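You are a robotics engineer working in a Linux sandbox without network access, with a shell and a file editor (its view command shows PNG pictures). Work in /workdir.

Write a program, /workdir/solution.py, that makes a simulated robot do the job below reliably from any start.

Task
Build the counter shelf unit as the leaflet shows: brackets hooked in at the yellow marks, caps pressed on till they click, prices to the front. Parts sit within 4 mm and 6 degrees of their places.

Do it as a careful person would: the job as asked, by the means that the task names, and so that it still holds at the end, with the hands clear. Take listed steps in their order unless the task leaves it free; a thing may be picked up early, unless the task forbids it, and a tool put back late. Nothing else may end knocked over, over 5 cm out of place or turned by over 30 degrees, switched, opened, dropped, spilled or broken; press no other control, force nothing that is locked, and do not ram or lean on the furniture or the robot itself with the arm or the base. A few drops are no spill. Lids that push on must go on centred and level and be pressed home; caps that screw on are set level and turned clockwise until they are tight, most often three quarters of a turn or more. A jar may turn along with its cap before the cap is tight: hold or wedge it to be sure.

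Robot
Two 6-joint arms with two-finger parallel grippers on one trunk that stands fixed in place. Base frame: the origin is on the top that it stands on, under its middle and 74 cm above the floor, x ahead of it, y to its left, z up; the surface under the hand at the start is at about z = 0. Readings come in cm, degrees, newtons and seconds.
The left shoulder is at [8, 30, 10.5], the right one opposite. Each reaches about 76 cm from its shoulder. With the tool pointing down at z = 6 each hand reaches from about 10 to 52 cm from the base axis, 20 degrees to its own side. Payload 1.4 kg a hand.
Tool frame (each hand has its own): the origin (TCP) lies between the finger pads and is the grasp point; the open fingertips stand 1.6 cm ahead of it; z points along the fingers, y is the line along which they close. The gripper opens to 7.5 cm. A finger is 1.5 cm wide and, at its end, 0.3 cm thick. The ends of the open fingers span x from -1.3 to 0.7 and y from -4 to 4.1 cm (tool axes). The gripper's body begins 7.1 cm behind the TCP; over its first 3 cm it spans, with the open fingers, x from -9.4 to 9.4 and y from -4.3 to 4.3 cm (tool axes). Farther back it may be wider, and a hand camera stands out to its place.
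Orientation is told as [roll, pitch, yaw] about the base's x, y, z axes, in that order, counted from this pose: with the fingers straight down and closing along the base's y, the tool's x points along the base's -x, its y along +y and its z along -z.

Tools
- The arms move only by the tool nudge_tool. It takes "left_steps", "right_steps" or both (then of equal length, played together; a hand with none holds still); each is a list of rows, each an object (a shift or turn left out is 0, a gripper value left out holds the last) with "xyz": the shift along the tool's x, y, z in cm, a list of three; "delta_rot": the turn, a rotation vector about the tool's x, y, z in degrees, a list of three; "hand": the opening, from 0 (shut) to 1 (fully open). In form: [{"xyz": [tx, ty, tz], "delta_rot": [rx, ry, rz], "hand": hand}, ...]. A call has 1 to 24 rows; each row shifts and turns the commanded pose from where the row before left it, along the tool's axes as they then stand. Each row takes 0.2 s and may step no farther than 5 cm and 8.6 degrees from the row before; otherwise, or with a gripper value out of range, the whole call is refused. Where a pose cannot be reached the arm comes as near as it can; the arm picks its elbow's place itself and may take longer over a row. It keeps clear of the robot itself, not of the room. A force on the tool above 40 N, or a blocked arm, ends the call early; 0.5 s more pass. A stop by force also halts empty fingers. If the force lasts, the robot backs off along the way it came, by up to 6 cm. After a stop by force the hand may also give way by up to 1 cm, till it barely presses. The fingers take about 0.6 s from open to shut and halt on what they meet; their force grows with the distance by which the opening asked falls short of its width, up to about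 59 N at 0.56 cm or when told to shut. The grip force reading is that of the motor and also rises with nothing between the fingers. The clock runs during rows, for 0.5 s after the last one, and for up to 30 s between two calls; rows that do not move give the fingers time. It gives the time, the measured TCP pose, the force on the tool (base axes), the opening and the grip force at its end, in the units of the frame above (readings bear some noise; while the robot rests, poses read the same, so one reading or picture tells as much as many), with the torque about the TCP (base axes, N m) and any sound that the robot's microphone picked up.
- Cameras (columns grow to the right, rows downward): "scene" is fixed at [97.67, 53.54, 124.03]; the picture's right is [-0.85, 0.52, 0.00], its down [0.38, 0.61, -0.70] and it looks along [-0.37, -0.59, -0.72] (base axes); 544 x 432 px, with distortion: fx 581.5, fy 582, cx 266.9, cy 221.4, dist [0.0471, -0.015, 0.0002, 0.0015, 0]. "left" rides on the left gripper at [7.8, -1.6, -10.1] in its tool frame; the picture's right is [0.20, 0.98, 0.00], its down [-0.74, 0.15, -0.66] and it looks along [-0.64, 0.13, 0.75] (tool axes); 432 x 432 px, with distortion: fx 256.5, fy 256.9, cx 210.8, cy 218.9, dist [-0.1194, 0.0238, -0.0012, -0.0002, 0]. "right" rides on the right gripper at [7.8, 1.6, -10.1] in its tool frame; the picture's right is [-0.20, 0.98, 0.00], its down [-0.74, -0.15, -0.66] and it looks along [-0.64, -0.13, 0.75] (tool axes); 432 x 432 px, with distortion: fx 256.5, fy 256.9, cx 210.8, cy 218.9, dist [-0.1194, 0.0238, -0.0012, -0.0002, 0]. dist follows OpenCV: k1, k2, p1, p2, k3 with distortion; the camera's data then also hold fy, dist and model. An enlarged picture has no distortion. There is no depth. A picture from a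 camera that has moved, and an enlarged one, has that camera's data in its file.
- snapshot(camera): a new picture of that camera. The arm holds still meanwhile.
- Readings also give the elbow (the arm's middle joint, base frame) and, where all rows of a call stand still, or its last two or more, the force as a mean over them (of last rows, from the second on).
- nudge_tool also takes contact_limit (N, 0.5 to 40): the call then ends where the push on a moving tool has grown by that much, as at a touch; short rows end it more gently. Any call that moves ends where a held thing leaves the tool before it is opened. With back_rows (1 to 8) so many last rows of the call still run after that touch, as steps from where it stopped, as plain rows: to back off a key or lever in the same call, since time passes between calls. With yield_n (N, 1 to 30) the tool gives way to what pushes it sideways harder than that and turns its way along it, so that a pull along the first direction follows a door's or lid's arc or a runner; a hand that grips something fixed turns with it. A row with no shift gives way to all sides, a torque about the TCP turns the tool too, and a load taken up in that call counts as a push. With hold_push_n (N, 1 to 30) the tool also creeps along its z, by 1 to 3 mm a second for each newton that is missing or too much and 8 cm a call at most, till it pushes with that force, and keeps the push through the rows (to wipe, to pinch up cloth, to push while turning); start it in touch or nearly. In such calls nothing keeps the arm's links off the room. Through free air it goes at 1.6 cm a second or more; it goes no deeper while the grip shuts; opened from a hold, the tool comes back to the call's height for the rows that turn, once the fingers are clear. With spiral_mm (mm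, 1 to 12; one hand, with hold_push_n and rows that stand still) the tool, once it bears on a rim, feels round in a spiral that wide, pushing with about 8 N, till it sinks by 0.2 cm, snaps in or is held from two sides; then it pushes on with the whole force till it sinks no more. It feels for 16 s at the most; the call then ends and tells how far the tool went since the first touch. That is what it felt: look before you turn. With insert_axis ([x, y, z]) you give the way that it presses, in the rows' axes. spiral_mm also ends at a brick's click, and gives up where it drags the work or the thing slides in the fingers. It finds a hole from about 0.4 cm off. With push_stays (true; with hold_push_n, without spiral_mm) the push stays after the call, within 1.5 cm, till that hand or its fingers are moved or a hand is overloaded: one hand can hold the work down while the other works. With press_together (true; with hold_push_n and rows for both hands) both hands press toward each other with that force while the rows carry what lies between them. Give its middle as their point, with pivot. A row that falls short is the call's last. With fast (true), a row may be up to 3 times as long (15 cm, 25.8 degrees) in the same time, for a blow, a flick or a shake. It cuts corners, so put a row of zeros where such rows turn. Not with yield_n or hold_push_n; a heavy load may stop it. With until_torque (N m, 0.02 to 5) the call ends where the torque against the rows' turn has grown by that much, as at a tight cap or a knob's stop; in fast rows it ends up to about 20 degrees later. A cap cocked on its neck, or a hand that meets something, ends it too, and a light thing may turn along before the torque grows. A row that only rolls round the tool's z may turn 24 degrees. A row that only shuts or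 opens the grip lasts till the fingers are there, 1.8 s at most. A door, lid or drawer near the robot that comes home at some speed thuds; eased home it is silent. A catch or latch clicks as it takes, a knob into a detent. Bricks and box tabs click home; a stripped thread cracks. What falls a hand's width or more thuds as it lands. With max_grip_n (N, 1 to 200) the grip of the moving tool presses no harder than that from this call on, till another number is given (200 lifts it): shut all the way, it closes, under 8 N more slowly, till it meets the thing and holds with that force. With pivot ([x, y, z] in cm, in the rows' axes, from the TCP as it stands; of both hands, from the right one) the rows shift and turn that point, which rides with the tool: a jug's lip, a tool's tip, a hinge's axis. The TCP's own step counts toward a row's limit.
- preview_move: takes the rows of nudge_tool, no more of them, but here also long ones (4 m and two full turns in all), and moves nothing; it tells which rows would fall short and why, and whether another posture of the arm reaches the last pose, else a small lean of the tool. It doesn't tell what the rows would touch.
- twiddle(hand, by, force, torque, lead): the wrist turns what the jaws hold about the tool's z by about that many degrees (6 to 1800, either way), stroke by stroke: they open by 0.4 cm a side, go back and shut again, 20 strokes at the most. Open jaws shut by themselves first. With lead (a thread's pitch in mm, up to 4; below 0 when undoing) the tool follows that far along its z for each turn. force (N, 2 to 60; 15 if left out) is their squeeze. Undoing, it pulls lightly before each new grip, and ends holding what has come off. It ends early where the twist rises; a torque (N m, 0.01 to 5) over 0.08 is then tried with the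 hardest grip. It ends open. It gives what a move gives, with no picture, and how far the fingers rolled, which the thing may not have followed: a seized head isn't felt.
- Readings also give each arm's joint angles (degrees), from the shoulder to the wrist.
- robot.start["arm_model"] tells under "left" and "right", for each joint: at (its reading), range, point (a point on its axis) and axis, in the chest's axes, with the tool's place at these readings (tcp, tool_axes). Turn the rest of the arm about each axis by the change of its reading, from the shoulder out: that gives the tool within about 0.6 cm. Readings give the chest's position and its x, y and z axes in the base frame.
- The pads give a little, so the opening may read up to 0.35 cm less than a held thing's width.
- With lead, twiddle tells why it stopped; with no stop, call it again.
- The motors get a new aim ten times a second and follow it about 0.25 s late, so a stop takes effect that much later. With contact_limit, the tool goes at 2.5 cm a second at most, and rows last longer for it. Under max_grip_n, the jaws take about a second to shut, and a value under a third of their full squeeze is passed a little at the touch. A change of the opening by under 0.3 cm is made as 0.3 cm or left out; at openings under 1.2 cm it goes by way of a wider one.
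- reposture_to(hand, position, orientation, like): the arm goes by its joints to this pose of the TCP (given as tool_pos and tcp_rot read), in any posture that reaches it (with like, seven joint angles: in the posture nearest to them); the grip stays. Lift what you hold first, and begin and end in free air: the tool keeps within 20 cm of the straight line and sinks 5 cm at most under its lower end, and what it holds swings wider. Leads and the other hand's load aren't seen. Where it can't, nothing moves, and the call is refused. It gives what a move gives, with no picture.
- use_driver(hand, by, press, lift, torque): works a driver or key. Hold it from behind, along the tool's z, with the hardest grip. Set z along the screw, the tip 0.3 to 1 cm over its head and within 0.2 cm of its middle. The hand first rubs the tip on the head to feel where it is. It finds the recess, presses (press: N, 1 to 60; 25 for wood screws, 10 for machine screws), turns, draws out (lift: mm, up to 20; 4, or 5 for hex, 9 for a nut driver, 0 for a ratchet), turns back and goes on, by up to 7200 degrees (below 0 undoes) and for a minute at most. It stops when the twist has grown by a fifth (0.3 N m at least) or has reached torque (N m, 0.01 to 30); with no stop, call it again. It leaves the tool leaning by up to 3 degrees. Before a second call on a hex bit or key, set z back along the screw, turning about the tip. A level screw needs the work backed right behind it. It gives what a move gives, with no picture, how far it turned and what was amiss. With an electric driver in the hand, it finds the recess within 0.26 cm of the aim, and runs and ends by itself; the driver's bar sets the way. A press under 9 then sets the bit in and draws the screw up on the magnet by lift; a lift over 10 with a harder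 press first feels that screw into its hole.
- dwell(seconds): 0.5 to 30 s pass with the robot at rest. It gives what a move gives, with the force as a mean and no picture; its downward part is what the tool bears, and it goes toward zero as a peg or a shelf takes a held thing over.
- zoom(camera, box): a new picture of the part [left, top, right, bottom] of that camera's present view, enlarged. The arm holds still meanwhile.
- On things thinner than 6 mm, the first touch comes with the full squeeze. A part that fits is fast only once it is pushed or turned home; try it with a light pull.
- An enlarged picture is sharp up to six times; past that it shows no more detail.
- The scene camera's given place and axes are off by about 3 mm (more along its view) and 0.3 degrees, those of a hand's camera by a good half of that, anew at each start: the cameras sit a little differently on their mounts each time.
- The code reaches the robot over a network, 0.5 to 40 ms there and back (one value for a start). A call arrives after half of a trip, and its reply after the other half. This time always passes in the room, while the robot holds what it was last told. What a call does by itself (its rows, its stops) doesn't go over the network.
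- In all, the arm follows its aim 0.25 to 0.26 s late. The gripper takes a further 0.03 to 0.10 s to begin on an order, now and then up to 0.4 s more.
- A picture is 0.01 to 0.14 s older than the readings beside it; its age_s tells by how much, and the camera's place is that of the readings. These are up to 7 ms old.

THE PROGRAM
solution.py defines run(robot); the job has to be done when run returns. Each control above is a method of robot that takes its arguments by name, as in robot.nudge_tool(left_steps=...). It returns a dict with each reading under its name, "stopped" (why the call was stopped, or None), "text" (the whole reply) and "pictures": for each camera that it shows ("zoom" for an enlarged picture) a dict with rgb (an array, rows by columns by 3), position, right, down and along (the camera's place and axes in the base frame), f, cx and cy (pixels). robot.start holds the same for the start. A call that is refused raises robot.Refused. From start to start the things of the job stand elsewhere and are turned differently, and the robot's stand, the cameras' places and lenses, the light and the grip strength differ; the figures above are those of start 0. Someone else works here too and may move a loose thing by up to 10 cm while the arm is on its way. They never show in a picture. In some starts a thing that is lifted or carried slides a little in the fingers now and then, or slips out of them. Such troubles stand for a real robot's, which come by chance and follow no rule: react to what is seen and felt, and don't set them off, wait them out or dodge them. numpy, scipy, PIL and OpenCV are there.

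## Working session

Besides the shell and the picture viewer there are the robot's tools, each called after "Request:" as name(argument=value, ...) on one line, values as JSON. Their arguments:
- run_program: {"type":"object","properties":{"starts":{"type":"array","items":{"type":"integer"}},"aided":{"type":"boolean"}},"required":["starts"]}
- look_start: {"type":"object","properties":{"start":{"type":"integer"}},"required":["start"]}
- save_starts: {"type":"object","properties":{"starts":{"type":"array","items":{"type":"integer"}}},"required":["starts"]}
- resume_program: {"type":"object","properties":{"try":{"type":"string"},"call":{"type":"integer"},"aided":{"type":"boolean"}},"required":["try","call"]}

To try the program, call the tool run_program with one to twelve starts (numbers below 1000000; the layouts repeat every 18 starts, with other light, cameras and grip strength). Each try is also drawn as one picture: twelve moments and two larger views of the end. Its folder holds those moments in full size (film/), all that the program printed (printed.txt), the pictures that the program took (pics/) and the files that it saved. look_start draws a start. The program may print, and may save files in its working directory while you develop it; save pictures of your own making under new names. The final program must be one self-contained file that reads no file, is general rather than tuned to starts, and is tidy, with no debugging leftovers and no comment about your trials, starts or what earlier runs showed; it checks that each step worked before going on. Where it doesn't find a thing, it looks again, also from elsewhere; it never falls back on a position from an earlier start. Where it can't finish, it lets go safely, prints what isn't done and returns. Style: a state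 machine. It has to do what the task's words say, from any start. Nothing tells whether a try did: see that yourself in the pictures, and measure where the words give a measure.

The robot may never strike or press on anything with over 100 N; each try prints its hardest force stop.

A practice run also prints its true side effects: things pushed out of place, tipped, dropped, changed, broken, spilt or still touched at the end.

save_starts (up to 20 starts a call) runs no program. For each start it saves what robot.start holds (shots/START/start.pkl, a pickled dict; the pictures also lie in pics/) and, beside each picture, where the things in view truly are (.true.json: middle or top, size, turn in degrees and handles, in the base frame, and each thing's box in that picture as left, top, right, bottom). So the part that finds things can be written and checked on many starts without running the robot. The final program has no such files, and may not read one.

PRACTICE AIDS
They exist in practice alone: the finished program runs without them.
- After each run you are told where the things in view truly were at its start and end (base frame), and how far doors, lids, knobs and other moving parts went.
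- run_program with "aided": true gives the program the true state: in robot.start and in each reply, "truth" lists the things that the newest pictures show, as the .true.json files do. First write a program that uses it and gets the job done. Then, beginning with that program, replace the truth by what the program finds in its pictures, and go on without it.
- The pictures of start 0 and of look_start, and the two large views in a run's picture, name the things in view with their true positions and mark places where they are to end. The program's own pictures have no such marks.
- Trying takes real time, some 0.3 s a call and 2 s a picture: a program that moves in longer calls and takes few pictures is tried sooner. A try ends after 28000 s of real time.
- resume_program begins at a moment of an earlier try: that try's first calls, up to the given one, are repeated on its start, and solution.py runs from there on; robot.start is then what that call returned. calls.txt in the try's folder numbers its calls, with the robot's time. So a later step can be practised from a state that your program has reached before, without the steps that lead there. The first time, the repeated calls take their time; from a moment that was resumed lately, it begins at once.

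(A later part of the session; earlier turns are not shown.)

View /workdir/tmp/a.png

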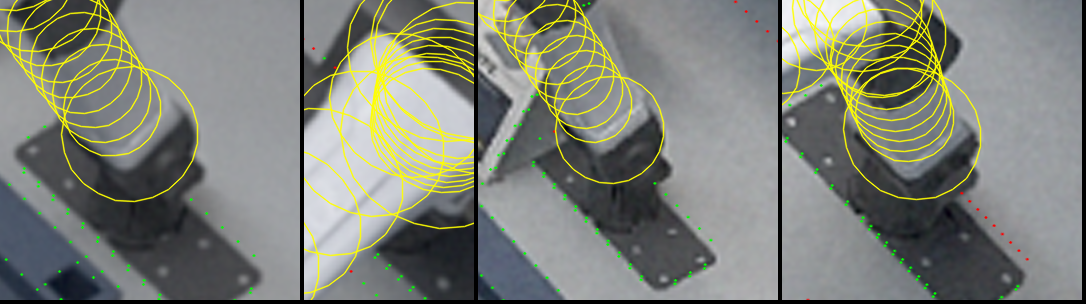

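```bash
cd /workdir && cat src/30_world.py src/40_vision.py src/45_search.py
```

```text
# ---------------------------------------------------------------- what is known of the world

def spread(tilt, yaw, across, up):
    return np.array([tilt, tilt, yaw, across, across, up], float)


def body_twists(T):
    """How a body moves for a unit of each of its own six steps: turn (radians) and shift about the origin."""
    turns = np.radians(T[:3, :3].T)
    return np.block([[turns, np.cross(T[:3, 3], turns)], [np.zeros((3, 3)), T[:3, :3].T]]).T


def joint_error_terms(q, hand):
    """What the joints' true angles owe to their zeros, to bending under weight and to backlash, 6 x 14."""
    torques = weight_torques(link_poses(q, hand))
    return np.c_[np.eye(6), np.diag(torques)[:, 1:5], np.diag(np.tanh(torques / 0.05))[:, 1:5]]


JOINT_ERROR = np.r_[np.zeros(6), 0.05, 0.04, 0.38, 0.45, [0.2] * 4]
JOINT_ERROR_SPREAD = np.r_[0.8, 0.6, 0.6, 1.6, 1.8, 2.6, 0.03, 0.04, 0.15, 0.25, [0.1] * 4]
PLAY = np.array([0.17, 0.15, 0.15, 0.25, 0.25, 0.3])


class World:
    """One Kalman filter over the things' poses, the cameras' mounts and the arms' joint errors.

    A pose's unknowns are a twist in its bearer's axes, so that what pictures cannot tell stays unknown as the estimates move.
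    """

    def __init__(self):
        self.value, self.slot, self.parent = {}, {}, {}
        self.cov = np.zeros((0, 0))
        self.joints, self.opening = {}, {}

    def put(self, name, value, sigma, parent=None):
        """Take up a value, forgetting what was known of it."""
        if name not in self.slot:
            self.slot[name] = slice(len(self.cov), len(self.cov) + len(sigma))
            self.cov = np.pad(self.cov, (0, len(sigma)))
        slot = self.slot[name]
        self.value[name], self.parent[name] = np.array(value, float), parent
        self.cov[slot], self.cov[:, slot] = 0, 0
        self.loosen(name, sigma)

    def loosen(self, name, sigma, about=None):
        """Add doubt, in the thing's own axes or in those of another pose."""
        root = np.diag(sigma)
        if self.value[name].ndim == 2:
            root = body_twists(self.value[name] if about is None else inv(self.pose(self.parent[name])) @ about) @ root
        self.cov[self.slot[name], self.slot[name]] += root @ root.T

    def loosen_together(self, names, sigma):
        """Add one common doubt to several poses that nothing bears."""
        root = np.zeros((len(self.cov), 6))
        for name in names:
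            root[self.slot[name]] = body_twists(at()) * sigma
        self.cov += root @ root.T

    def fade(self, name, keep, sigma):
        """Let a zero-mean unknown keep only that share of its value."""
        slot = self.slot[name]
        self.value[name] = self.value[name] * keep
        self.cov[slot] *= keep
        self.cov[:, slot] *= keep
        self.loosen(name, sigma * np.sqrt(1 - keep ** 2))

    def swap(self, first, second):
        for table in (self.value, self.slot, self.parent):
            table[first], table[second] = table[second], table[first]

    def shift(self, step):
        for name, value in self.value.items():
            own = step[self.slot[name]]
            self.value[name] = value @ screw(np.linalg.solve(body_twists(value), own)) if value.ndim == 2 else value + own

    def things(self):
        return [name for name in self.value if kind_of(name) in SHAPES]

    def riders(self, bearer):
        """All that a hand or a thing bears."""
        return [rider for name in self.things() if self.parent[name] == bearer for rider in [name] + self.riders(name)]

    def true_joints(self, hand, read):
        return read + joint_error_terms(read, hand) @ self.value[hand + ' error'] + self.value[hand + ' play']

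    def frame(self, name):
        """The pose of a thing, tool or camera, and its twist for a unit of each unknown."""
        twists = np.zeros((6, len(self.cov)))
        if name is None:
            return np.eye(4), twists
        if name in SIDE:
            poses = link_poses(self.true_joints(name, self.joints[name]), name)
            twists[:, self.slot[name + ' play']] = joint_twists(poses)
            twists[:, self.slot[name + ' error']] = joint_twists(poses) @ joint_error_terms(self.joints[name], name)
            return poses[6], twists
        T, twists = self.frame(self.parent[name])
        twists[:, self.slot[name]] = body_twists(T) / np.diag(body_twists(at()))
        return T @ self.value[name], twists

    def pose(self, name):
        if name in SIDE:
            return tool_pose(self.true_joints(name, self.joints[name]), name)
        return np.eye(4) if name is None else self.pose(self.parent[name]) @ self.value[name]

    def arm(self, hand):
        """Centres and radii of the balls that fill an arm."""
        return place_balls(arm_balls(hand, self.opening[hand]), link_poses(self.true_joints(hand, self.joints[hand]), hand))

    def hidden(self, eye, points):
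        """Which points a thing or an arm hides from the eye."""
        hidden = np.zeros(len(points), bool)
        for name in self.things():
            back = inv(self.pose(name))
            hidden[~hidden] = shape_of(name).hides(carry(back, eye), carry(back, points[~hidden]))
        for hand in self.joints:
            centres, radii = self.arm(hand)
            apart = norm(centres - eye) > 6
            centres, radii, rays = centres[apart] - eye, radii[apart], points[~hidden] - eye
            along = unit(rays) @ centres.T
            hit = (norm(centres) ** 2 - along ** 2 < radii ** 2) & (along > 0) & (along < norm(rays)[:, None])
            hidden[~hidden] = hit.any(1)
        return hidden


# ---------------------------------------------------------------- fitting shapes to pictures

class View:
    """A picture, with the lens that took it."""

    def __init__(self, camera, picture):
        self.camera, self.rgb = camera, picture['rgb']
        self.image = cv2.GaussianBlur(self.rgb.astype(np.float32), (0, 0), 0.7)
        self.size = np.array(self.rgb.shape[1::-1])
        self.focal = np.array([picture['f'], picture.get('fy', picture['f'])])
        self.centre = np.array([picture['cx'], picture['cy']])
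        self.dist = np.zeros(5) if picture.get('dist') is None else np.array(picture['dist'])
        smooth = cv2.blur(self.image, (1, 7))
        self.grain = max(np.median(norm(smooth[:, 2:] - smooth[:, :-2])) / 2, 0.15)

    def pixels(self, points):
        """Pixels of points in the camera's axes; far outside the picture for what lies out of sight."""
        flat = points[..., :2] / np.maximum(points[..., 2:], 1e-3)
        x, y = np.moveaxis(flat.clip(-3, 3), -1, 0)
        k1, k2, p1, p2, k3 = self.dist
        r = x * x + y * y
        scale = np.where(r < 1.6 * norm(self.size / 2 / self.focal) ** 2, 1 + r * (k1 + r * (k2 + r * k3)), 1)
        return np.stack([x * scale + 2 * p1 * x * y + p2 * (r + 2 * x * x),
                         y * scale + 2 * p2 * x * y + p1 * (r + 2 * y * y)], -1) * self.focal + self.centre

    def shows(self, pixels, rim=4):
        return ((pixels > rim) & (pixels < self.size - 1 - rim)).all(-1)

    def colours(self, pixels):
        pixels = pixels.astype(np.float32)
        return cv2.remap(self.image, pixels[..., 0], pixels[..., 1], cv2.INTER_LINEAR, borderMode=cv2.BORDER_REPLICATE)

    def steps_across(self, pixels, normals, reach):
        """The clearest steps of colour along each normal: their offsets in pixels and their weights."""
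        offsets = np.arange(-reach - 2, reach + 3)
        line = pixels[:, None] + offsets[:, None] * normals[:, None]
        along = (normals[:, ::-1] * (1, -1))[:, None]
        profile = np.mean([self.colours(line + t * along) for t in (-3, -1.5, 0, 1.5, 3)], axis=0)
        slope = norm(profile[:, 2:] - profile[:, :-2]) / 2
        before, here, after = slope[:, :-2], slope[:, 1:-1], slope[:, 2:]
        strength = np.maximum(here - 2.5 * self.grain, 0) * ((here > before) & (here >= after))
        weights = strength / (strength + 2 * self.grain + 0.01 * profile[:, 2:-2].mean(2))
        places = offsets[2:-2] + (0.5 * (after - before) / np.maximum(2 * here - before - after, 1e-6)).clip(-1, 1)
        best = np.argsort(-weights, axis=1)[:, :min(2 + reach // 5, 8)]
        return np.take_along_axis(places, best, 1), np.take_along_axis(weights, best, 1)


class Outline:
    """The visible edge points of some things in a view, and how far each moves across its edge per unknown."""

    def __init__(self, world, view, names, spacing=6):
        camera, camera_twists = world.frame(view.camera)
        eye, back, rows, self.twists = camera[:3, 3], inv(camera), [], []
        for number, name in enumerate(names):
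            shape, (T, twists) = shape_of(name), world.frame(name)
            k = np.flatnonzero(shape.facing(carry(inv(T), eye)))
            pixels = view.pixels(carry(back @ T, shape.points[k]))
            run = view.pixels(carry(back @ T, shape.points[k] + Shape.STEP * shape.tangents[k])) - pixels
            stride = 2 ** np.round(np.log2(spacing / (norm(run) + 1e-3))).clip(0, 8)
            long_enough = (shape.inset[k] * norm(run) / Shape.STEP > 2) | name.startswith('cap')
            keep = view.shows(pixels) & (shape.rank[k] % stride == 0) & long_enough
            k = k[keep]
            rows.append(np.c_[carry(T, shape.points[k]), carry(T, shape.points[k] + 0.02 * shape.outward[k]), pixels[keep],
                              unit(run[keep])[:, ::-1] * (1, -1), np.full(len(k), number), shape.edge[k]])
            self.twists.append(twists - camera_twists)
        rows = np.concatenate(rows)
        rows = rows[~world.hidden(eye, rows[:, 3:6])]
        self.points, self.pixels, self.normals = rows[:, :3], rows[:, 6:8], rows[:, 8:10]
        self.owner, self.edge = rows[:, 10].astype(int), rows[:, 11].astype(int)
        self.pull = np.stack([((view.pixels(carry(back, self.points + 0.01 * e)) - self.pixels) * self.normals).sum(1) / 0.01
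                              for e in np.eye(3)], 1)
        moments = np.c_[np.cross(self.points, self.pull), self.pull]
        self.slopes = np.concatenate([moments[self.owner == n] @ twists for n, twists in enumerate(self.twists)])
        _, which, counts = np.unique(self.owner * 10000 + self.edge, return_inverse=True, return_counts=True)
        self.blur = np.hypot(1.0, 0.025 * norm(self.pull))
        self.variance = 0.3 ** 2 + (0.2 ** 2 + (0.015 * norm(self.pull)) ** 2) * np.maximum(counts[which] / 2, 1)
        self.say = np.zeros(len(rows))  # the few points on a long thing's ends count nearly as much as those on its sides
        for number in set(self.owner):
            normals = self.normals[self.owner == number]
            self.say[self.owner == number] = (normals @ inv(normals.T @ normals + (12 + 0.05 * len(normals)) * np.eye(2)) * normals).sum(1)


def fit(world, views, names, others=()):
    """Fit the edges of some things, and of others round them, to the views. Give both groups' shares of edges met."""
    before = dict(world.value)
    values, vectors = np.linalg.eigh(world.cov)
    root = vectors * np.sqrt(values.clip(0))
    state = np.zeros(len(root))
    for stage in range(3):
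        outlines = [(view, Outline(world, view, [*names, *others], 6 if stage else 10)) for view in views]
        outlines = [(view, o) for view, o in outlines if len(o.points)]
        if sum(len(o.points) for _, o in outlines) < 8:
            return np.zeros(2)
        slopes, blur, variance, say, owner = (np.concatenate([getattr(o, key) for _, o in outlines])
                                              for key in ('slopes', 'blur', 'variance', 'say', 'owner'))
        say = say[:, None] * np.c_[owner < len(names), owner >= len(names)]
        say /= say.sum(0) + 0.02
        slopes = slopes @ root
        values, basis = np.linalg.eigh(slopes.T @ (slopes / variance[:, None]))
        basis = basis[:, values >= min(0.01, values.max())]
        slopes = slopes @ basis
        doubt = np.percentile(norm(slopes), 80)
        reach = int(np.clip(3 * doubt + 3, 5, (90, 10, 5)[stage]))
        places, weights = map(np.concatenate, zip(*[view.steps_across(o.pixels, o.normals, reach) for view, o in outlines]))
        origin = basis.T @ state
        count = (32, 4, 1)[stage]
        steps = RNG.normal(size=(count, len(origin))) * (np.arange(count) > 3)[:, None]
        widths = reach / 3 * 0.5 ** (np.arange(count) % 4)
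        for shrink in (1, 1, 0.7, 0.5, 0.35, 0.25, 0.15, 0.1, 0, 0, 0):
            width = np.maximum(widths[:, None] * shrink, blur)
            misses = places - (steps @ slopes.T)[..., None]
            nearness = weights * np.exp(-0.5 * (misses / width[..., None]) ** 2)
            match = nearness.max(2)
            aims = places[np.arange(len(places)), nearness.argmax(2)]
            trust = match / (match + 0.25) / (variance * width / blur)
            info = (slopes.T * trust[:, None]) @ slopes + np.eye(len(origin))
            steps = np.linalg.solve(info, ((trust * aims) @ slopes - origin)[..., None])[..., 0]
        best = np.argmax(match @ say.sum(1) * min(len(places), 200) - 0.5 * ((steps + origin) ** 2).sum(1))
        state = state + basis @ steps[best]
        world.value = dict(before)
        world.shift(root @ state)
    gain = root @ basis
    world.cov = world.cov - gain @ (np.eye(len(origin)) - np.linalg.inv(info[best])) @ gain.T
    return (match[best] > 0.15) @ say


def recognise(world, views, names, others=(), doubt=lambda: None, guesses=((),), need=0.7):
    """Fit under one guess after the other, till the edges are met. A later guess must do clearly better to be taken."""
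    before, best, record = (world.value, world.cov), None, 0.0
    for guess in guesses:
        world.value, world.cov = dict(before[0]), before[1].copy()
        doubt(*guess)
        own, rest = fit(world, views, names, others)
        if own >= need and own + rest > record + 0.05:
            best, record = (world.value, world.cov), own + rest
            if own > 0.88 and not 0 < rest < 0.8:
                break
    world.value, world.cov = best or before
    return best is not None


# ---------------------------------------------------------------- searching a picture for a thing

def unexplained(world, view, width):
    """A mask of the view, without the arms and without the edges of known things."""
    mask = np.ones(view.rgb.shape[:2], np.float32)
    spots = [(pixel, width) for pixel in Outline(world, view, world.things(), 3).pixels]
    for hand in SIDE:
        centres, radii = world.arm(hand)
        centres = carry(inv(world.pose(view.camera)), centres)
        spots += [(view.pixels(c), view.focal[0] * r / c[2]) for c, r in zip(centres, radii) if c[2] > r + 4]
    for pixel, radius in spots:
        cv2.circle(mask, tuple(pixel.round().astype(int).tolist()), int(radius + 0.5), 0, -1)
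    return mask


def edge_field(view, mask, pixels):
    """For a grid on a level plane, the edge through each cell: a complex number with twice the angle of its normal."""
    image = view.colours(pixels)
    slope = cv2.Sobel(image, cv2.CV_32F, 0, 1, scale=1 / 8) + 1j * cv2.Sobel(image, cv2.CV_32F, 1, 0, scale=1 / 8)
    square = (slope ** 2).sum(2)
    a, b, power = (cv2.GaussianBlur(v, (0, 0), 1.0) for v in (square.real, square.imag, (np.abs(slope) ** 2).sum(2)))
    free = cv2.remap(mask, *np.moveaxis(pixels.astype(np.float32), 2, 0), cv2.INTER_LINEAR)
    return (free * (a + 1j * b) / (cv2.dilate(power, None) + (3 * view.grain + 0.03 * image.mean(2)) ** 2)).astype(np.complex64)


def level_edges(shapes, eye, spacing):
    """Points along the level edges that the eye sees of some shapes, and the edges' directions as complex numbers."""
    rows = []
    for shape, T in shapes:
        tangents = shape.tangents @ T[:3, :3].T
        keep = shape.facing(carry(inv(T), eye)) & (np.abs(tangents[:, 2]) < 0.9) & (shape.rank % int(spacing / Shape.STEP) == 0)
        rows.append(np.c_[carry(T, shape.points[keep]), carry(T, (shape.points + 0.02 * shape.outward)[keep]), tangents[keep]])
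    rows = np.concatenate(rows)
    for shape, T in shapes:
        rows = rows[~shape.hides(carry(inv(T), eye), carry(inv(T), rows[:, 3:6]))]
    points, tangents = rows[:, :3], rows[:, 6:]
    run = unit(tangents - (points - eye) * tangents[:, 2:] / (points - eye)[:, 2:])
    return points, run[:, 0] + 1j * run[:, 1]


def likely_poses(world, view, members, rests, middle, span, count=5):
    """Scores and poses for a thing, with the members that ride on it, in one of its resting poses within the span of a point."""
    name, camera = next(iter(members)), world.pose(view.camera)
    size = norm(shape_of(name).high - shape_of(name).low)
    cell = np.clip(size / 100, 0.12, 0.4)
    rim, cells = int((size + 8) / cell), int(span / cell)
    line = cell * np.arange(-cells - rim, cells + rim + 1)
    grid = box(middle[0] + line, middle[1] + line, (0,)).reshape(len(line), len(line), 3)
    mask = unexplained(world, view, 0.3 * view.focal[0] / norm(camera[:3, 3] - middle) + 1)
    places = grid[rim:rim + 2 * cells + 1:2, rim:rim + 2 * cells + 1:2]
    in_reach = (np.min([norm(places - mount(hand)[:3, 3]) for hand in SIDE], 0) < 78) & (places[..., 0] > -5)
    fields, found = {}, []
    widest = 30 if name == 'leaflet' else 180  # the leaflet faces away from the wall
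    for rest, yaw in itertools.product(rests, np.arange(-widest, widest, np.clip(90 / size, 2, 30))):
        T = turn(2, yaw) @ rest
        shapes = [(shape_of(part), T @ home) for part, home in members.items()]
        points, runs = level_edges(shapes, camera[:3, 3] - (*middle[:2], 0), 4 * cell)
        ways = (np.real((runs * np.exp(-1j * np.radians(yaw))) ** 2) > -0.9).astype(int)
        scores, counts = np.zeros((2, cells + 1, cells + 1), np.complex64), np.bincount(ways, minlength=2) + 2
        for (i, j, k), run, way in zip(np.round(points / cell).astype(int) + (rim, rim, 0), runs, ways):
            if k not in fields:
                fields[k] = edge_field(view, mask, view.pixels(carry(inv(camera), grid + k * cell * UP)))
            scores[way] -= fields[k][i:i + 2 * cells + 1:2, j:j + 2 * cells + 1:2] * np.complex64(run ** -2)
        score = np.float32(scores.real.sum(0) / counts.sum() + (scores.real / counts[:, None, None]).min(0)) * in_reach
        peaks = np.argwhere((score == cv2.dilate(score, np.ones((9, 9)))) & (score > 0.7 * score.max()))
        found += [(score[tuple(peak)], at(*places[tuple(peak)]) @ T) for peak in peaks]
    poses, marks = [], shape_of(name).middle if name.startswith('cap') else shape_of(name).bounds
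    for score, T in sorted(found, key=lambda item: -item[0]):
        if len(poses) < count and all(np.max(norm(carry(T, marks) - carry(other, marks))) > 2.5 for _, other in poses):
            poses.append((score, T))
    return poses


def standing_out(world, view, name):
    """How cleanly a thing's silhouette parts its own colour from that of the ground, up to 1."""
    camera = inv(world.pose(name)) @ world.pose(view.camera)
    colours = view.image[::3, ::3]
    pixels = 3 * box(*map(range, colours.shape[:2]), (0,))[:, 1::-1]
    far = carry(camera, 500 * np.c_[(pixels - view.centre) / view.focal, np.ones(len(pixels))])
    mask = shape_of(name).hides(camera[:3, 3], far).reshape(colours.shape[:2]).astype(np.uint8)
    brush = np.ones([int(0.4 * view.focal[0] / norm(camera[:3, 3])) * 2 + 3] * 2, np.uint8)
    inner, outer = colours[mask > cv2.erode(mask, brush)], colours[mask < cv2.dilate(mask, brush)]
    if not len(inner) or not len(outer):
        return 0.0
    own, ground = np.median(colours[mask > 0], 0), np.median(outer, 0)
    return np.mean(norm(inner - own) < norm(inner - ground)) - np.mean(norm(outer - own) < norm(outer - ground))
```

```bash
cd /workdir && cat src/50_plan.py src/60_motion.py src/70_grasp.py
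```

```text
# ---------------------------------------------------------------- keeping clear

CORNERS = {1: 1.4, 2: 0.8, 3: 0.3}  # how far the links' corners stand out of their balls


def fill_with_balls(shape, T):
    """Balls that fill a shape in the pose T."""
    balls = []
    for low, high in shape.blocks:
        radius = (high - low).min() / 2
        rows = [np.linspace(a + radius, b - radius, int((b - a - 2 * radius) / 1.8 + 1.99)) for a, b in zip(low, high)]
        balls += [(*centre, radius) for centre in carry(T, box(*rows))]
    return np.array(balls)


class Space:
    """The room as one arm meets it, with what that hand carries. Alone, it meets only the other arm's shoulder."""

    def __init__(self, world, hand, opening=None, ignore=(), alone=False, floor=0):
        self.hand, self.floor = hand, floor
        self.balls = arm_balls(hand, world.opening[hand] if opening is None else opening)
        self.balls[6][:, 3] -= (1 - norm(self.balls[6][:, :3]) / 10).clip(0, 0.8)  # the fingertips need less room
        names = [name for name in world.things() if name not in ignore]
        load = [fill_with_balls(shape_of(name), world.value[name]) for name in names if world.parent[name] == hand]
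        self.balls[6] = np.concatenate([self.balls[6]] + load)
        self.corners = np.concatenate([np.full(len(balls), CORNERS.get(link, 0)) for link, balls in self.balls.items()])
        self.things = [(shape_of(name), world.pose(name)) for name in names if world.parent[name] != hand]
        centres, radii = world.arm(OTHER[hand])
        self.other = (centres[:1], radii[:1] + 2) if alone else (centres, radii + (radii > 2))

    def clearance(self, q, enough=2.5):
        """The least gap, up to enough, for each of the postures; three degrees to a joint's limit count as a cm."""
        q = np.atleast_2d(q)
        centres, radii = place_balls(self.balls, link_poses(q, self.hand))
        upper, gripper = len(self.balls[1]), len(self.balls[6])
        own = norm(centres[:, :upper:2, None] - centres[:, None, -gripper:]) - radii[:upper:2, None] - radii[-gripper:]
        radii = radii + self.corners
        gaps = np.minimum(centres[..., 2] - radii - self.floor, enough)
        lows, highs = np.moveaxis(centres, 2, 0) - radii - enough, np.moveaxis(centres, 2, 0) + radii + enough

        def close_to(points, margin=0):
            return np.nonzero(((lows < points.max(0)[:, None, None] + margin) & (highs > points.min(0)[:, None, None] - margin)).all(0))

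        for shape, T in self.things:
            near = close_to(carry(T, shape.extent))
            if len(near[0]):
                gaps[near] = np.minimum(gaps[near], shape.distance(carry(inv(T), centres[near])) - radii[near[1]])
        near = close_to(self.other[0], self.other[1].max())
        if len(near[0]):
            gaps[near] = np.minimum(gaps[near], (cdist(centres[near], self.other[0]) - self.other[1]).min(1) - radii[near[1]])
        return np.minimum.reduce([gaps[:, 2:].min(1), own.min((1, 2)) - 0.5, joint_margin(q) / 3])

    def room(self, ways, enough=2.5):
        """The least gap along each of the ways; a way is a row of tool poses."""
        q = posture(ways, self.hand)
        gaps = np.minimum(joint_margin(q).min(-1) / 3, enough)
        for k in range(q.shape[-2]):
            live = gaps > 0
            if live.any():
                gaps[live] = np.minimum(gaps[live], self.clearance(q[live][:, k], enough))
        return gaps

    def way_out(self, T, length=5.0):
        """The end of the clearest straight way back from the tool pose T."""
        back, side = -T[:3, 2], T[:3, 0]
        directions = unit(np.array([back, back + UP, UP] + [back + share * side for share in (-2, -1, -0.5, 0.5, 1, 2)]))
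        shares = np.linspace(0.1, 1, 8)
        ways = np.array([[at(*d * length * share) @ T for share in shares] for d in directions])
        gaps = self.clearance(posture(ways, self.hand).reshape(-1, 6)).reshape(len(ways), -1)
        return ways[np.argmax(gaps.min(1).round(1) + 0.3 * gaps[:, -1].round(1) + 0.1 * gaps.mean(1)), -1]

    def route(self, start, goal, wanted=2.5):
        """Postures from start to goal with straight, clear ways between them, or None."""
        ends = np.array([start, goal])
        at_ends = self.clearance(ends) - 0.15

        def advance(a, b):
            way = np.linspace(a, b, int(np.abs(b - a).max() / 2) + 2)
            need = np.minimum((at_ends + 0.04 * np.abs(way[:, None] - ends).max(2)).min(1), wanted)
            for k in range(0, len(way), 16):
                blocked = np.flatnonzero(self.clearance(way[k:k + 16], wanted) < need[k:k + 16])
                if len(blocked):
                    return way[max(k + blocked[0] - 2, 0)], False
            return b, True

        if advance(start, goal)[1]:
            return [start, goal]
        trees = [[(start, None)], [(goal, None)]]
        for attempt in range(1200):
            aim = (ends[attempt // 2 % 2] + RNG.normal(size=6) * RNG.choice([10, 25, 50])).clip(LOW + 6, HIGH - 6)
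            for tree in trees[::1 if attempt % 2 else -1]:
                node = min(tree, key=lambda n: norm(n[0] - aim))
                aim, arrived = advance(node[0], aim)
                if not arrived and norm(aim - node[0]) < 1:
                    break
                tree.append((aim, node))
            if arrived:
                break
        else:
            return None
        path = []
        for node in (trees[1][-1][1], trees[0][-1]):
            while node:
                path.append(node[0])
                node = node[1]
            path.reverse()
        for _ in range(60):
            if len(path) < 3:
                break
            i, j = sorted(RNG.choice(len(path) - 1, 2, replace=False))
            a, b = (path[k] + RNG.random() * (path[k + 1] - path[k]) for k in (i, j))
            if advance(a, b)[1]:
                path[i + 1:j + 1] = [a, b]
        return path


def postures_to_see(world, hand, target, distances, room=3.3, floor=0):
    """Free postures in which the hand's camera has the target in view between these distances."""
    count = 80000
    cameras = random_turns(count)
    seen = unit(RNG.uniform((-0.5, -0.5, 1), (0.5, -0.1, 1), (count, 3))) * RNG.uniform(*distances, (count, 1))
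    cameras[:, :3, 3] = target - np.einsum('nij,nj->ni', cameras[:, :3, :3], seen)
    q = posture(cameras @ inv(HAND_CAMERA[hand]), hand)
    q = q[np.argsort(-np.minimum(joint_margin(q), 100 - np.abs(q[:, 0])).clip(None, 12))[:600]]
    gaps = Space(world, hand).clearance(q, 4) + np.minimum(tool_pose(q, hand)[:, 2, 3] - floor, 0)
    return q[gaps > min(gaps.max() - 0.7, room)]


# ---------------------------------------------------------------- moving and looking

FRICTION = np.array([0.2, 0.1, 0.1, 0.2, 0.3, 0.28])  # degrees that a joint trails its order
LOAD_FRICTION = np.array([0, 0.07, 0.075, 0.27, 0.1, 0])  # and more for each N m that it bears
COMPLIANCE = np.degrees(0.01 / np.array([80, 80, 80, 12, 12, 12]))  # degrees per N cm
MOST_STRAIN = 17  # a joint that is held back by much more than this counts as blocked
SHAKE = np.array([1, 1, -1, 1, -1, 1])


class Trouble(Exception):
    """A step did not go as it should."""


def read_joints(reply, hand):
    """The joint readings, sharpened by the finer reading of the tool's place."""
    j, s = reply[hand + '_joint angles'], -SIDE[hand]
    q = np.array([s * j[0], j[1], j[3], j[4], s * (j[5] - 90), s * j[6]])
    places = tool_pose(q + np.r_[np.zeros((1, 6)), np.eye(6)], hand)[:, :3, 3]
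    slopes = places[1:] - places[0]
    return q + slopes @ np.linalg.solve(slopes.T @ slopes + 0.1 * np.eye(3), reply[hand + '_tool_pos'] - places[0])


def row_lengths(postures, hand):
    """The steps between postures, as shares of what one row may do."""
    steps = np.diff(tool_pose(postures, hand), axis=0)
    turns = np.degrees(norm(steps[:, :3, :3].reshape(-1, 9)) / np.sqrt(2))
    return np.maximum.reduce([norm(steps[:, :3, 3]) / 4, turns / 8.4, np.abs(np.diff(postures, axis=0)).max(1) / 10])


def strained(hand, poses, force):
    """The postures to order, so that the tool in each of these poses pushes with that force."""
    q = posture(poses, hand)
    work = tool_pose(q[:, None] + np.r_[np.zeros((1, 6)), np.eye(6)], hand)[..., :3, 3] @ force
    return q + COMPLIANCE * np.degrees(work[:, 1:] - work[:, :1])


def force_at(point, force):
    return np.r_[np.cross(point, force), force]


class Rig:
    """The robot's controls, in terms of joint angles, and the world's record of where the arms are."""

    def __init__(self, robot):
        self.robot, self.world, self.order, self.clicked = robot, World(), {}, False
        self.sag, self.push = dict.fromkeys(SIDE, np.zeros(6)), dict.fromkeys(SIDE, np.zeros(6))
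        scene = robot.start['pictures']['scene']
        self.world.put('scene camera', axes_pose(*(scene[k] for k in ('position', 'right', 'down', 'along'))),
                       spread(0.3, 0.3, 0.3, 0.6))
        self.lens = {camera: View(camera + ' camera', picture) for camera, picture in robot.start['pictures'].items()}
        for hand in SIDE:
            self.world.put(hand + ' error', JOINT_ERROR, JOINT_ERROR_SPREAD)
            self.world.put(hand + ' play', np.zeros(6), PLAY)
            self.world.put(hand + ' camera', HAND_CAMERA[hand], spread(0.2, 0.2, 0.15, 0.25), hand)
            self.world.joints[hand] = self.order[hand] = read_joints(robot.start, hand)
        self.take(robot.start)

    def take(self, reply):
        self.reply = reply
        for hand in SIDE:
            q = read_joints(reply, hand)
            self.world.fade(hand + ' play', np.exp(-np.abs(q - self.world.joints[hand]).max() / 25), PLAY)
            self.world.joints[hand], self.world.opening[hand] = q, reply[hand + '_opening']
        return reply

    def call(self, control, **arguments):
        try:
            reply = getattr(self.robot, control)(**arguments)
        except self.robot.Refused as refusal:
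            raise Trouble(f'{control} was refused: {refusal}') from refusal
        self.clicked |= any(line.startswith('heard') and ('snap' in line or 'click' in line) for line in reply['text'].splitlines())
        return reply

    def true_joints(self, hand):
        return self.world.true_joints(hand, self.world.joints[hand])

    def anchor(self, hand, q):
        """Order a posture close by outright, so that the rows after it count from a known pose."""
        T, s = tool_pose(q, hand), -SIDE[hand]
        angles = Rotation.from_matrix((T @ DOWN)[:3, :3]).as_euler('xyz', degrees=True)
        like = np.array([s * q[0], q[1], 0, q[2], q[3], s * q[4] + 90, s * q[5]])
        self.take(self.call('reposture_to', hand=hand, position=T[:3, 3].tolist(), orientation=angles.tolist(), like=like.tolist()))
        self.order[hand] = q

    def send(self, hand, rows):
        reply = self.take(self.call('nudge_tool', **{hand + '_steps': rows}))
        if reply['stopped'] or 'out of reach' in reply['text']:
            self.order[hand], self.push[hand] = self.world.joints[hand], np.zeros(6)
            if not reply['stopped']:
                self.anchor(hand, self.world.joints[hand] + self.sag[hand])
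            raise Trouble(f'the {hand} arm stopped: {reply["stopped"] or "out of reach"}')

    def play(self, hand, postures):
        """Order the postures, one row for each unless the step is too long for a row."""
        postures = np.vstack([self.order[hand], np.clip(postures, LOW + 0.3, HIGH - 0.3)])
        counts = row_lengths(postures, hand).astype(int) + 1
        postures = np.concatenate([np.linspace(a, b, n + 1)[1:] for a, b, n in zip(postures, postures[1:], counts)])
        for batch in np.array_split(postures, -(-len(postures) // 24)):
            poses = tool_pose(np.vstack([self.order[hand], batch]), hand)
            steps = [unscrew(inv(a) @ b).tolist() for a, b in zip(poses, poses[1:])]
            self.order[hand] = batch[-1]
            self.send(hand, [{'delta_rot': step[:3], 'xyz': step[3:]} for step in steps])

    def follow(self, hand, rows, pushes, shake):
        """Take the arm through true postures, one a row, each with its push (torque about the origin, force).

        Each joint is ordered ahead by its sag, its friction and its load; shaking keeps it from sticking.
        """
        world, last, orders = self.world, self.world.joints[hand], []
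        for q, push in zip(rows, pushes):
            poses = link_poses(q, hand)
            aim = 2 * q - world.true_joints(hand, q)
            aim += q - world.true_joints(hand, aim)
            friction = FRICTION + LOAD_FRICTION * np.abs(weight_torques(poses))
            for name in world.riders(hand):
                push = push + force_at(carry(poses[6] @ world.value[name], shape_of(name).middle), WEIGHTS[kind_of(name)] * UP)
            strain = COMPLIANCE * np.degrees(push @ joint_twists(poses))
            rest = aim + self.sag[hand] + strain / max(np.abs(strain).max() / MOST_STRAIN, 1)
            orders.append(rest + friction * (np.tanh((aim - last) / 0.04) + shake * SHAKE * (-1) ** len(orders)))
            last = aim
        self.push[hand] = pushes[-1]
        self.play(hand, orders + [orders[-1], rest])
        return last - world.joints[hand]

    def drive(self, hand, path, pace=0.9, space=None, push=np.zeros(6), shake=0.0):
        """Take the arm along a path of true postures, slowly where the space is tight, building up a push on the way."""
        path = [self.true_joints(hand), *path]
        fine = np.concatenate([np.linspace(a, b, int(np.abs(b - a).max()) + 2) for a, b in zip(path, path[1:])])
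        if space:
            pace = pace * (space.clearance(fine[1:], 4) / 4).clip(0.2)
        count = np.r_[0, np.cumsum(row_lengths(fine, hand) / pace + 1e-9)]
        times = np.linspace(0, count[-1], int(count[-1]) + 2)[1:]
        rows = np.stack([np.interp(times, count, column) for column in fine.T], 1)
        lacking = np.maximum(1 - np.arange(1, len(rows) + 1) / min(len(rows), 4), 0)
        return self.follow(hand, rows, push - np.outer(lacking, push - self.push[hand]), shake)

    def glide(self, hand, T, pace=0.25, pivot=np.eye(4), **options):
        """Move the tool to T so that the pivot, a pose in the tool's axes, goes straight."""
        start = self.world.pose(hand) @ pivot
        path = posture(np.array([between(start, T @ pivot, share) for share in np.linspace(0, 1, 11)[1:]]) @ inv(pivot), hand)
        if joint_margin(path).min() < -4:
            raise Trouble(f'the {hand} arm cannot reach')
        return self.drive(hand, path, pace, **options)

    def settle(self, hand, T, points=((0, 0, 0),), within=0.1):
        """In free air, bring the tool to T, till these points of it are that close to their places."""
        for gain in (0.7, 0.5, 0.4, 0.4, 0.3, 0.3):
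            if norm(carry(T, points) - carry(self.world.pose(hand), points)).max() < within:
                break
            self.sag[hand] = self.sag[hand] + gain * self.glide(hand, T).clip(-1, 1)

    def travel(self, hand, q):
        """Go to the posture q round whatever is in the way."""
        space = Space(self.world, hand)
        path = space.route(self.true_joints(hand), q) or space.route(self.true_joints(hand), q, 1.0)
        if not path:
            raise Trouble(f'the {hand} arm has no clear way')
        self.sag[hand] = (self.sag[hand] + 0.7 * self.drive(hand, path[1:], space=space)).clip(-4, 4)

    def grip(self, hand, opening):
        if abs(opening - self.world.opening[hand]) > 0.25:
            self.send(hand, [{'hand': float(min(opening / 7.5, 1))}] * 3)

    def snapshot(self, camera):
        return View(camera + ' camera', self.call('snapshot', camera=camera)['pictures'][camera])

    def zoom(self, camera, points, rim=10):
        """An enlarged view of the points."""
        lens = self.lens[camera]
        pixels = lens.pixels(carry(inv(self.world.pose(camera + ' camera')), points)).clip(0, lens.size)
        low, high = pixels.min(0) - rim, pixels.max(0) + rim
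        half = lens.size / 2 * np.clip(((high - low) / lens.size).max(), 1 / 6, 0.99)
        middle = np.clip((low + high) / 2, half, lens.size - 1 - half)
        corners = [int(v) for v in np.r_[middle - half, middle + half]]
        return View(camera + ' camera', self.call('zoom', camera=camera, box=corners)['pictures']['zoom'])


# ---------------------------------------------------------------- where the parts go and how to hold them

def hook_way(z):
    return [(3.0, 0, z + 0.9), (1.15, 0, z + 0.9), (1.3, 0, z)]


# In the leaflet's order: what bears each part, and its way in the bearers' axes: in free air, just entered, seated.
UPRIGHTS = ('upright 1', 'upright 2')
STEPS = {
    **{f'upright {k + 1}': (('base',), [(-6.2, y, 5.7), (-6.2, y, 3.2), (-6.2, y, 0.6)]) for k, y in enumerate((-11, 11))},
    **{f'panel {k + 1}': (UPRIGHTS, [(-0.76, 0, 26.6), (-0.76, 0, 24.4), (-0.76, 0, 4.48 + 7 * k)]) for k in range(3)},
    **{f'cap {k + 1}': ((UPRIGHTS[k],), [(0, 0, 27.5), (0, 0, 26.15), (0, 0, 26)]) for k in range(2)},
}
for tier, height in ((1, 10.26), (2, 22.26)):
    STEPS.update({f'bracket {2 * tier - 1 + k}': ((UPRIGHTS[k],), hook_way(height)) for k in range(2)})
    STEPS[f'shelf {tier}'] = (f'bracket {2 * tier - 1}', f'bracket {2 * tier}'), [(5.55, 0, 1.6), (5.35, 0, 0.1), (5.33, 0, 0)]
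    STEPS[f'rail {tier}'] = (f'shelf {tier}',), [(4.98, 0, 5.6), (4.98, 0, 3.7), (4.98, 0, 3.35)]

LIFT = {'upright': 6, 'panel': 7.5, 'cap': 3, 'bracket': 4, 'shelf': 4, 'rail': 4}
WIDTHS = {'base': (4.5, 27, 5), 'rack': (25, 5, 4), 'upright': (2.6, 2.8, 27), 'panel': (0.3, 20.4, 7), 'cap': (2.95, 2.95, 1.5),
          'bracket': (12, 0.3, 2.14), 'shelf': (0.25, 0.25, 0.25), 'rail': (0.92, 23.6, 2.6)}  # between the pads, along each axis
SYMMETRY = {'panel': (0, 180), 'cap': range(0, 360, 15)}


def way_of(world, name):
    """The poses that a part goes through to its seat, as its bearers now stand."""
    bearers, offsets = STEPS[name]
    poses = [world.pose(bearer) for bearer in bearers]
    if len(poses) == 1:
        return np.array([poses[0] @ at(*offset) for offset in offsets])
    ends = zip(carry(poses[0], offsets), carry(poses[1], offsets))
    return np.array([axes_pose((a + b) / 2, np.cross(unit(b - a), UP), unit(b - a), UP) for a, b in ends])


def sits_right(world, name, leeway=1.0):
    miss = unscrew(inv(way_of(world, name)[-1]) @ world.pose(name))
    return norm(miss[3:]) < 0.35 * leeway and norm(miss[:2 if name.startswith('cap') else 3]) < 5 * leeway


PAD = at(0.1, 0, 0.9)  # the middle of the pads, in the tool's axes


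def pinches(points, yaws, tilts, roll=0):
    return [(*point, roll, yaw, tilt) for point in points for yaw in yaws for tilt in tilts]


class Grasps:
    """Tool poses in a part's axes: the pads at a point, the fingers rolled about x, turned about z and then tilted."""

    def __init__(self, kind, best, rows):
        shape, rows = SHAPES[kind], np.array(rows, float)
        poses = turn(0, rows[:, 3]) @ turn(2, rows[:, 4]) @ turn(1, -rows[:, 5]) @ DOWN
        poses[:, :3, 3] = rows[:, :3]
        self.kind, self.turns, poses = kind, turn(2, np.array(SYMMETRY.get(kind, [0]))), poses @ inv(PAD)
        bodies = [hand_balls('right', self.opening(T))[:-2 * len(FINGER)] for T in poses]
        clear = [(shape.distance(carry(T, body[:, :3])) - body[:, 3]).min() > 0.5 for T, body in zip(poses, bodies)]
        self.poses, self.rows = poses[clear], rows[clear]
        self.flaw = 0.004 * norm(self.rows[:, :3] - best) ** 2 + 0.0005 * np.abs(self.rows[:, 5]) + 0.003 * self.rows[:, 3]

    def width(self, grasps):
        return np.array(WIDTHS[self.kind])[np.abs(grasps[..., :3, 1]).argmax(-1)]

    def opening(self, grasps):
        return np.clip(1.3 * self.width(grasps) + 0.8, 1.5, 7.5)

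    def room(self, world, hand, name, way, poses=None):
        """For each grasp, the room that the arm has along a way of the part, and the part's best turn about its own axis."""
        poses = self.poses if poses is None else poses
        gaps, openings = np.zeros((len(poses), len(self.turns))), self.opening(poses)
        for opening in set(openings):
            ways = np.array(way) @ self.turns[:, None] @ poses[openings == opening, None, None]
            gaps[openings == opening] = Space(world, hand, opening, [name], alone=True).room(ways)
        return gaps.max(1), self.turns[gaps.argmax(1)]


ALL_ROUND = range(-180, 180, 10)
GRASPS = {kind: Grasps(kind, *family) for kind, family in {
    'base': ((-6.24, 0, 3.7), pinches([(-6.24, y, 3.7) for y in (-11.5, -8, -4, 0, 4, 8, 11.5)], (90, 270), range(-60, 61, 10))),
    'rack': ((0, 8.17, 3.3), pinches([(x, 8.17, 3.3) for x in range(-9, 10, 3)], (0, 180), range(-30, 31, 15))),
    'upright': ((0, 0, 12), pinches([(0, 0, z) for z in (10, 14, 18, 22)], (0, 90, 180, 270), range(-110, 111, 10))),
    'panel': ((0, 0, 5.7), pinches([(0, y, 5.7) for y in np.r_[-7.5:-5.5:0.25, -5:9]], (270,), range(-60, 71, 5))),
    'cap': ((0, 0, 1), pinches([(0, 0, 1.0)], (0,), range(-45, 61, 5))),
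    'bracket': ((5, 0, -2), pinches([(x, 0, -0.8) for x in (2.5, 4, 6, 7, 8, 9, 10)] + [(2.5, 0, -2.5), (4, 0, -2.5), (5.3, 0, -2.4),
                                    (6.5, 0, -2), (2, 0, -4.2)], (0, 180), ALL_ROUND) + pinches([(10.7, 0, -0.47)], (0, 180), ALL_ROUND, 90)),
    'shelf': ((4.98, 0, 1.4), pinches([(4.98, y, 1.4) for y in range(-8, 9, 2)], (90, 270), range(-50, 66, 5))),
    'rail': ((0, 0, 0), pinches([(0, y, -0.2) for y in range(-8, 9, 2)], (90, 270), range(-50, 66, 5))),
}.items()}


def room_to_fit(world, hand, name, poses=None):
    start, entered, seat = way_of(world, name)
    way = [start] + [between(seat, entered, share) for share in np.arange(0, 1, 8 / norm((seat - entered)[:3, 3]))]
    return GRASPS[kind_of(name)].room(world, hand, name, way, poses)


def room_to_pick(world, hand, name, poses=None):
    T = world.pose(name)
    return GRASPS[kind_of(name)].room(world, hand, name, [T, at(z=LIFT[kind_of(name)]) @ T], poses)
```

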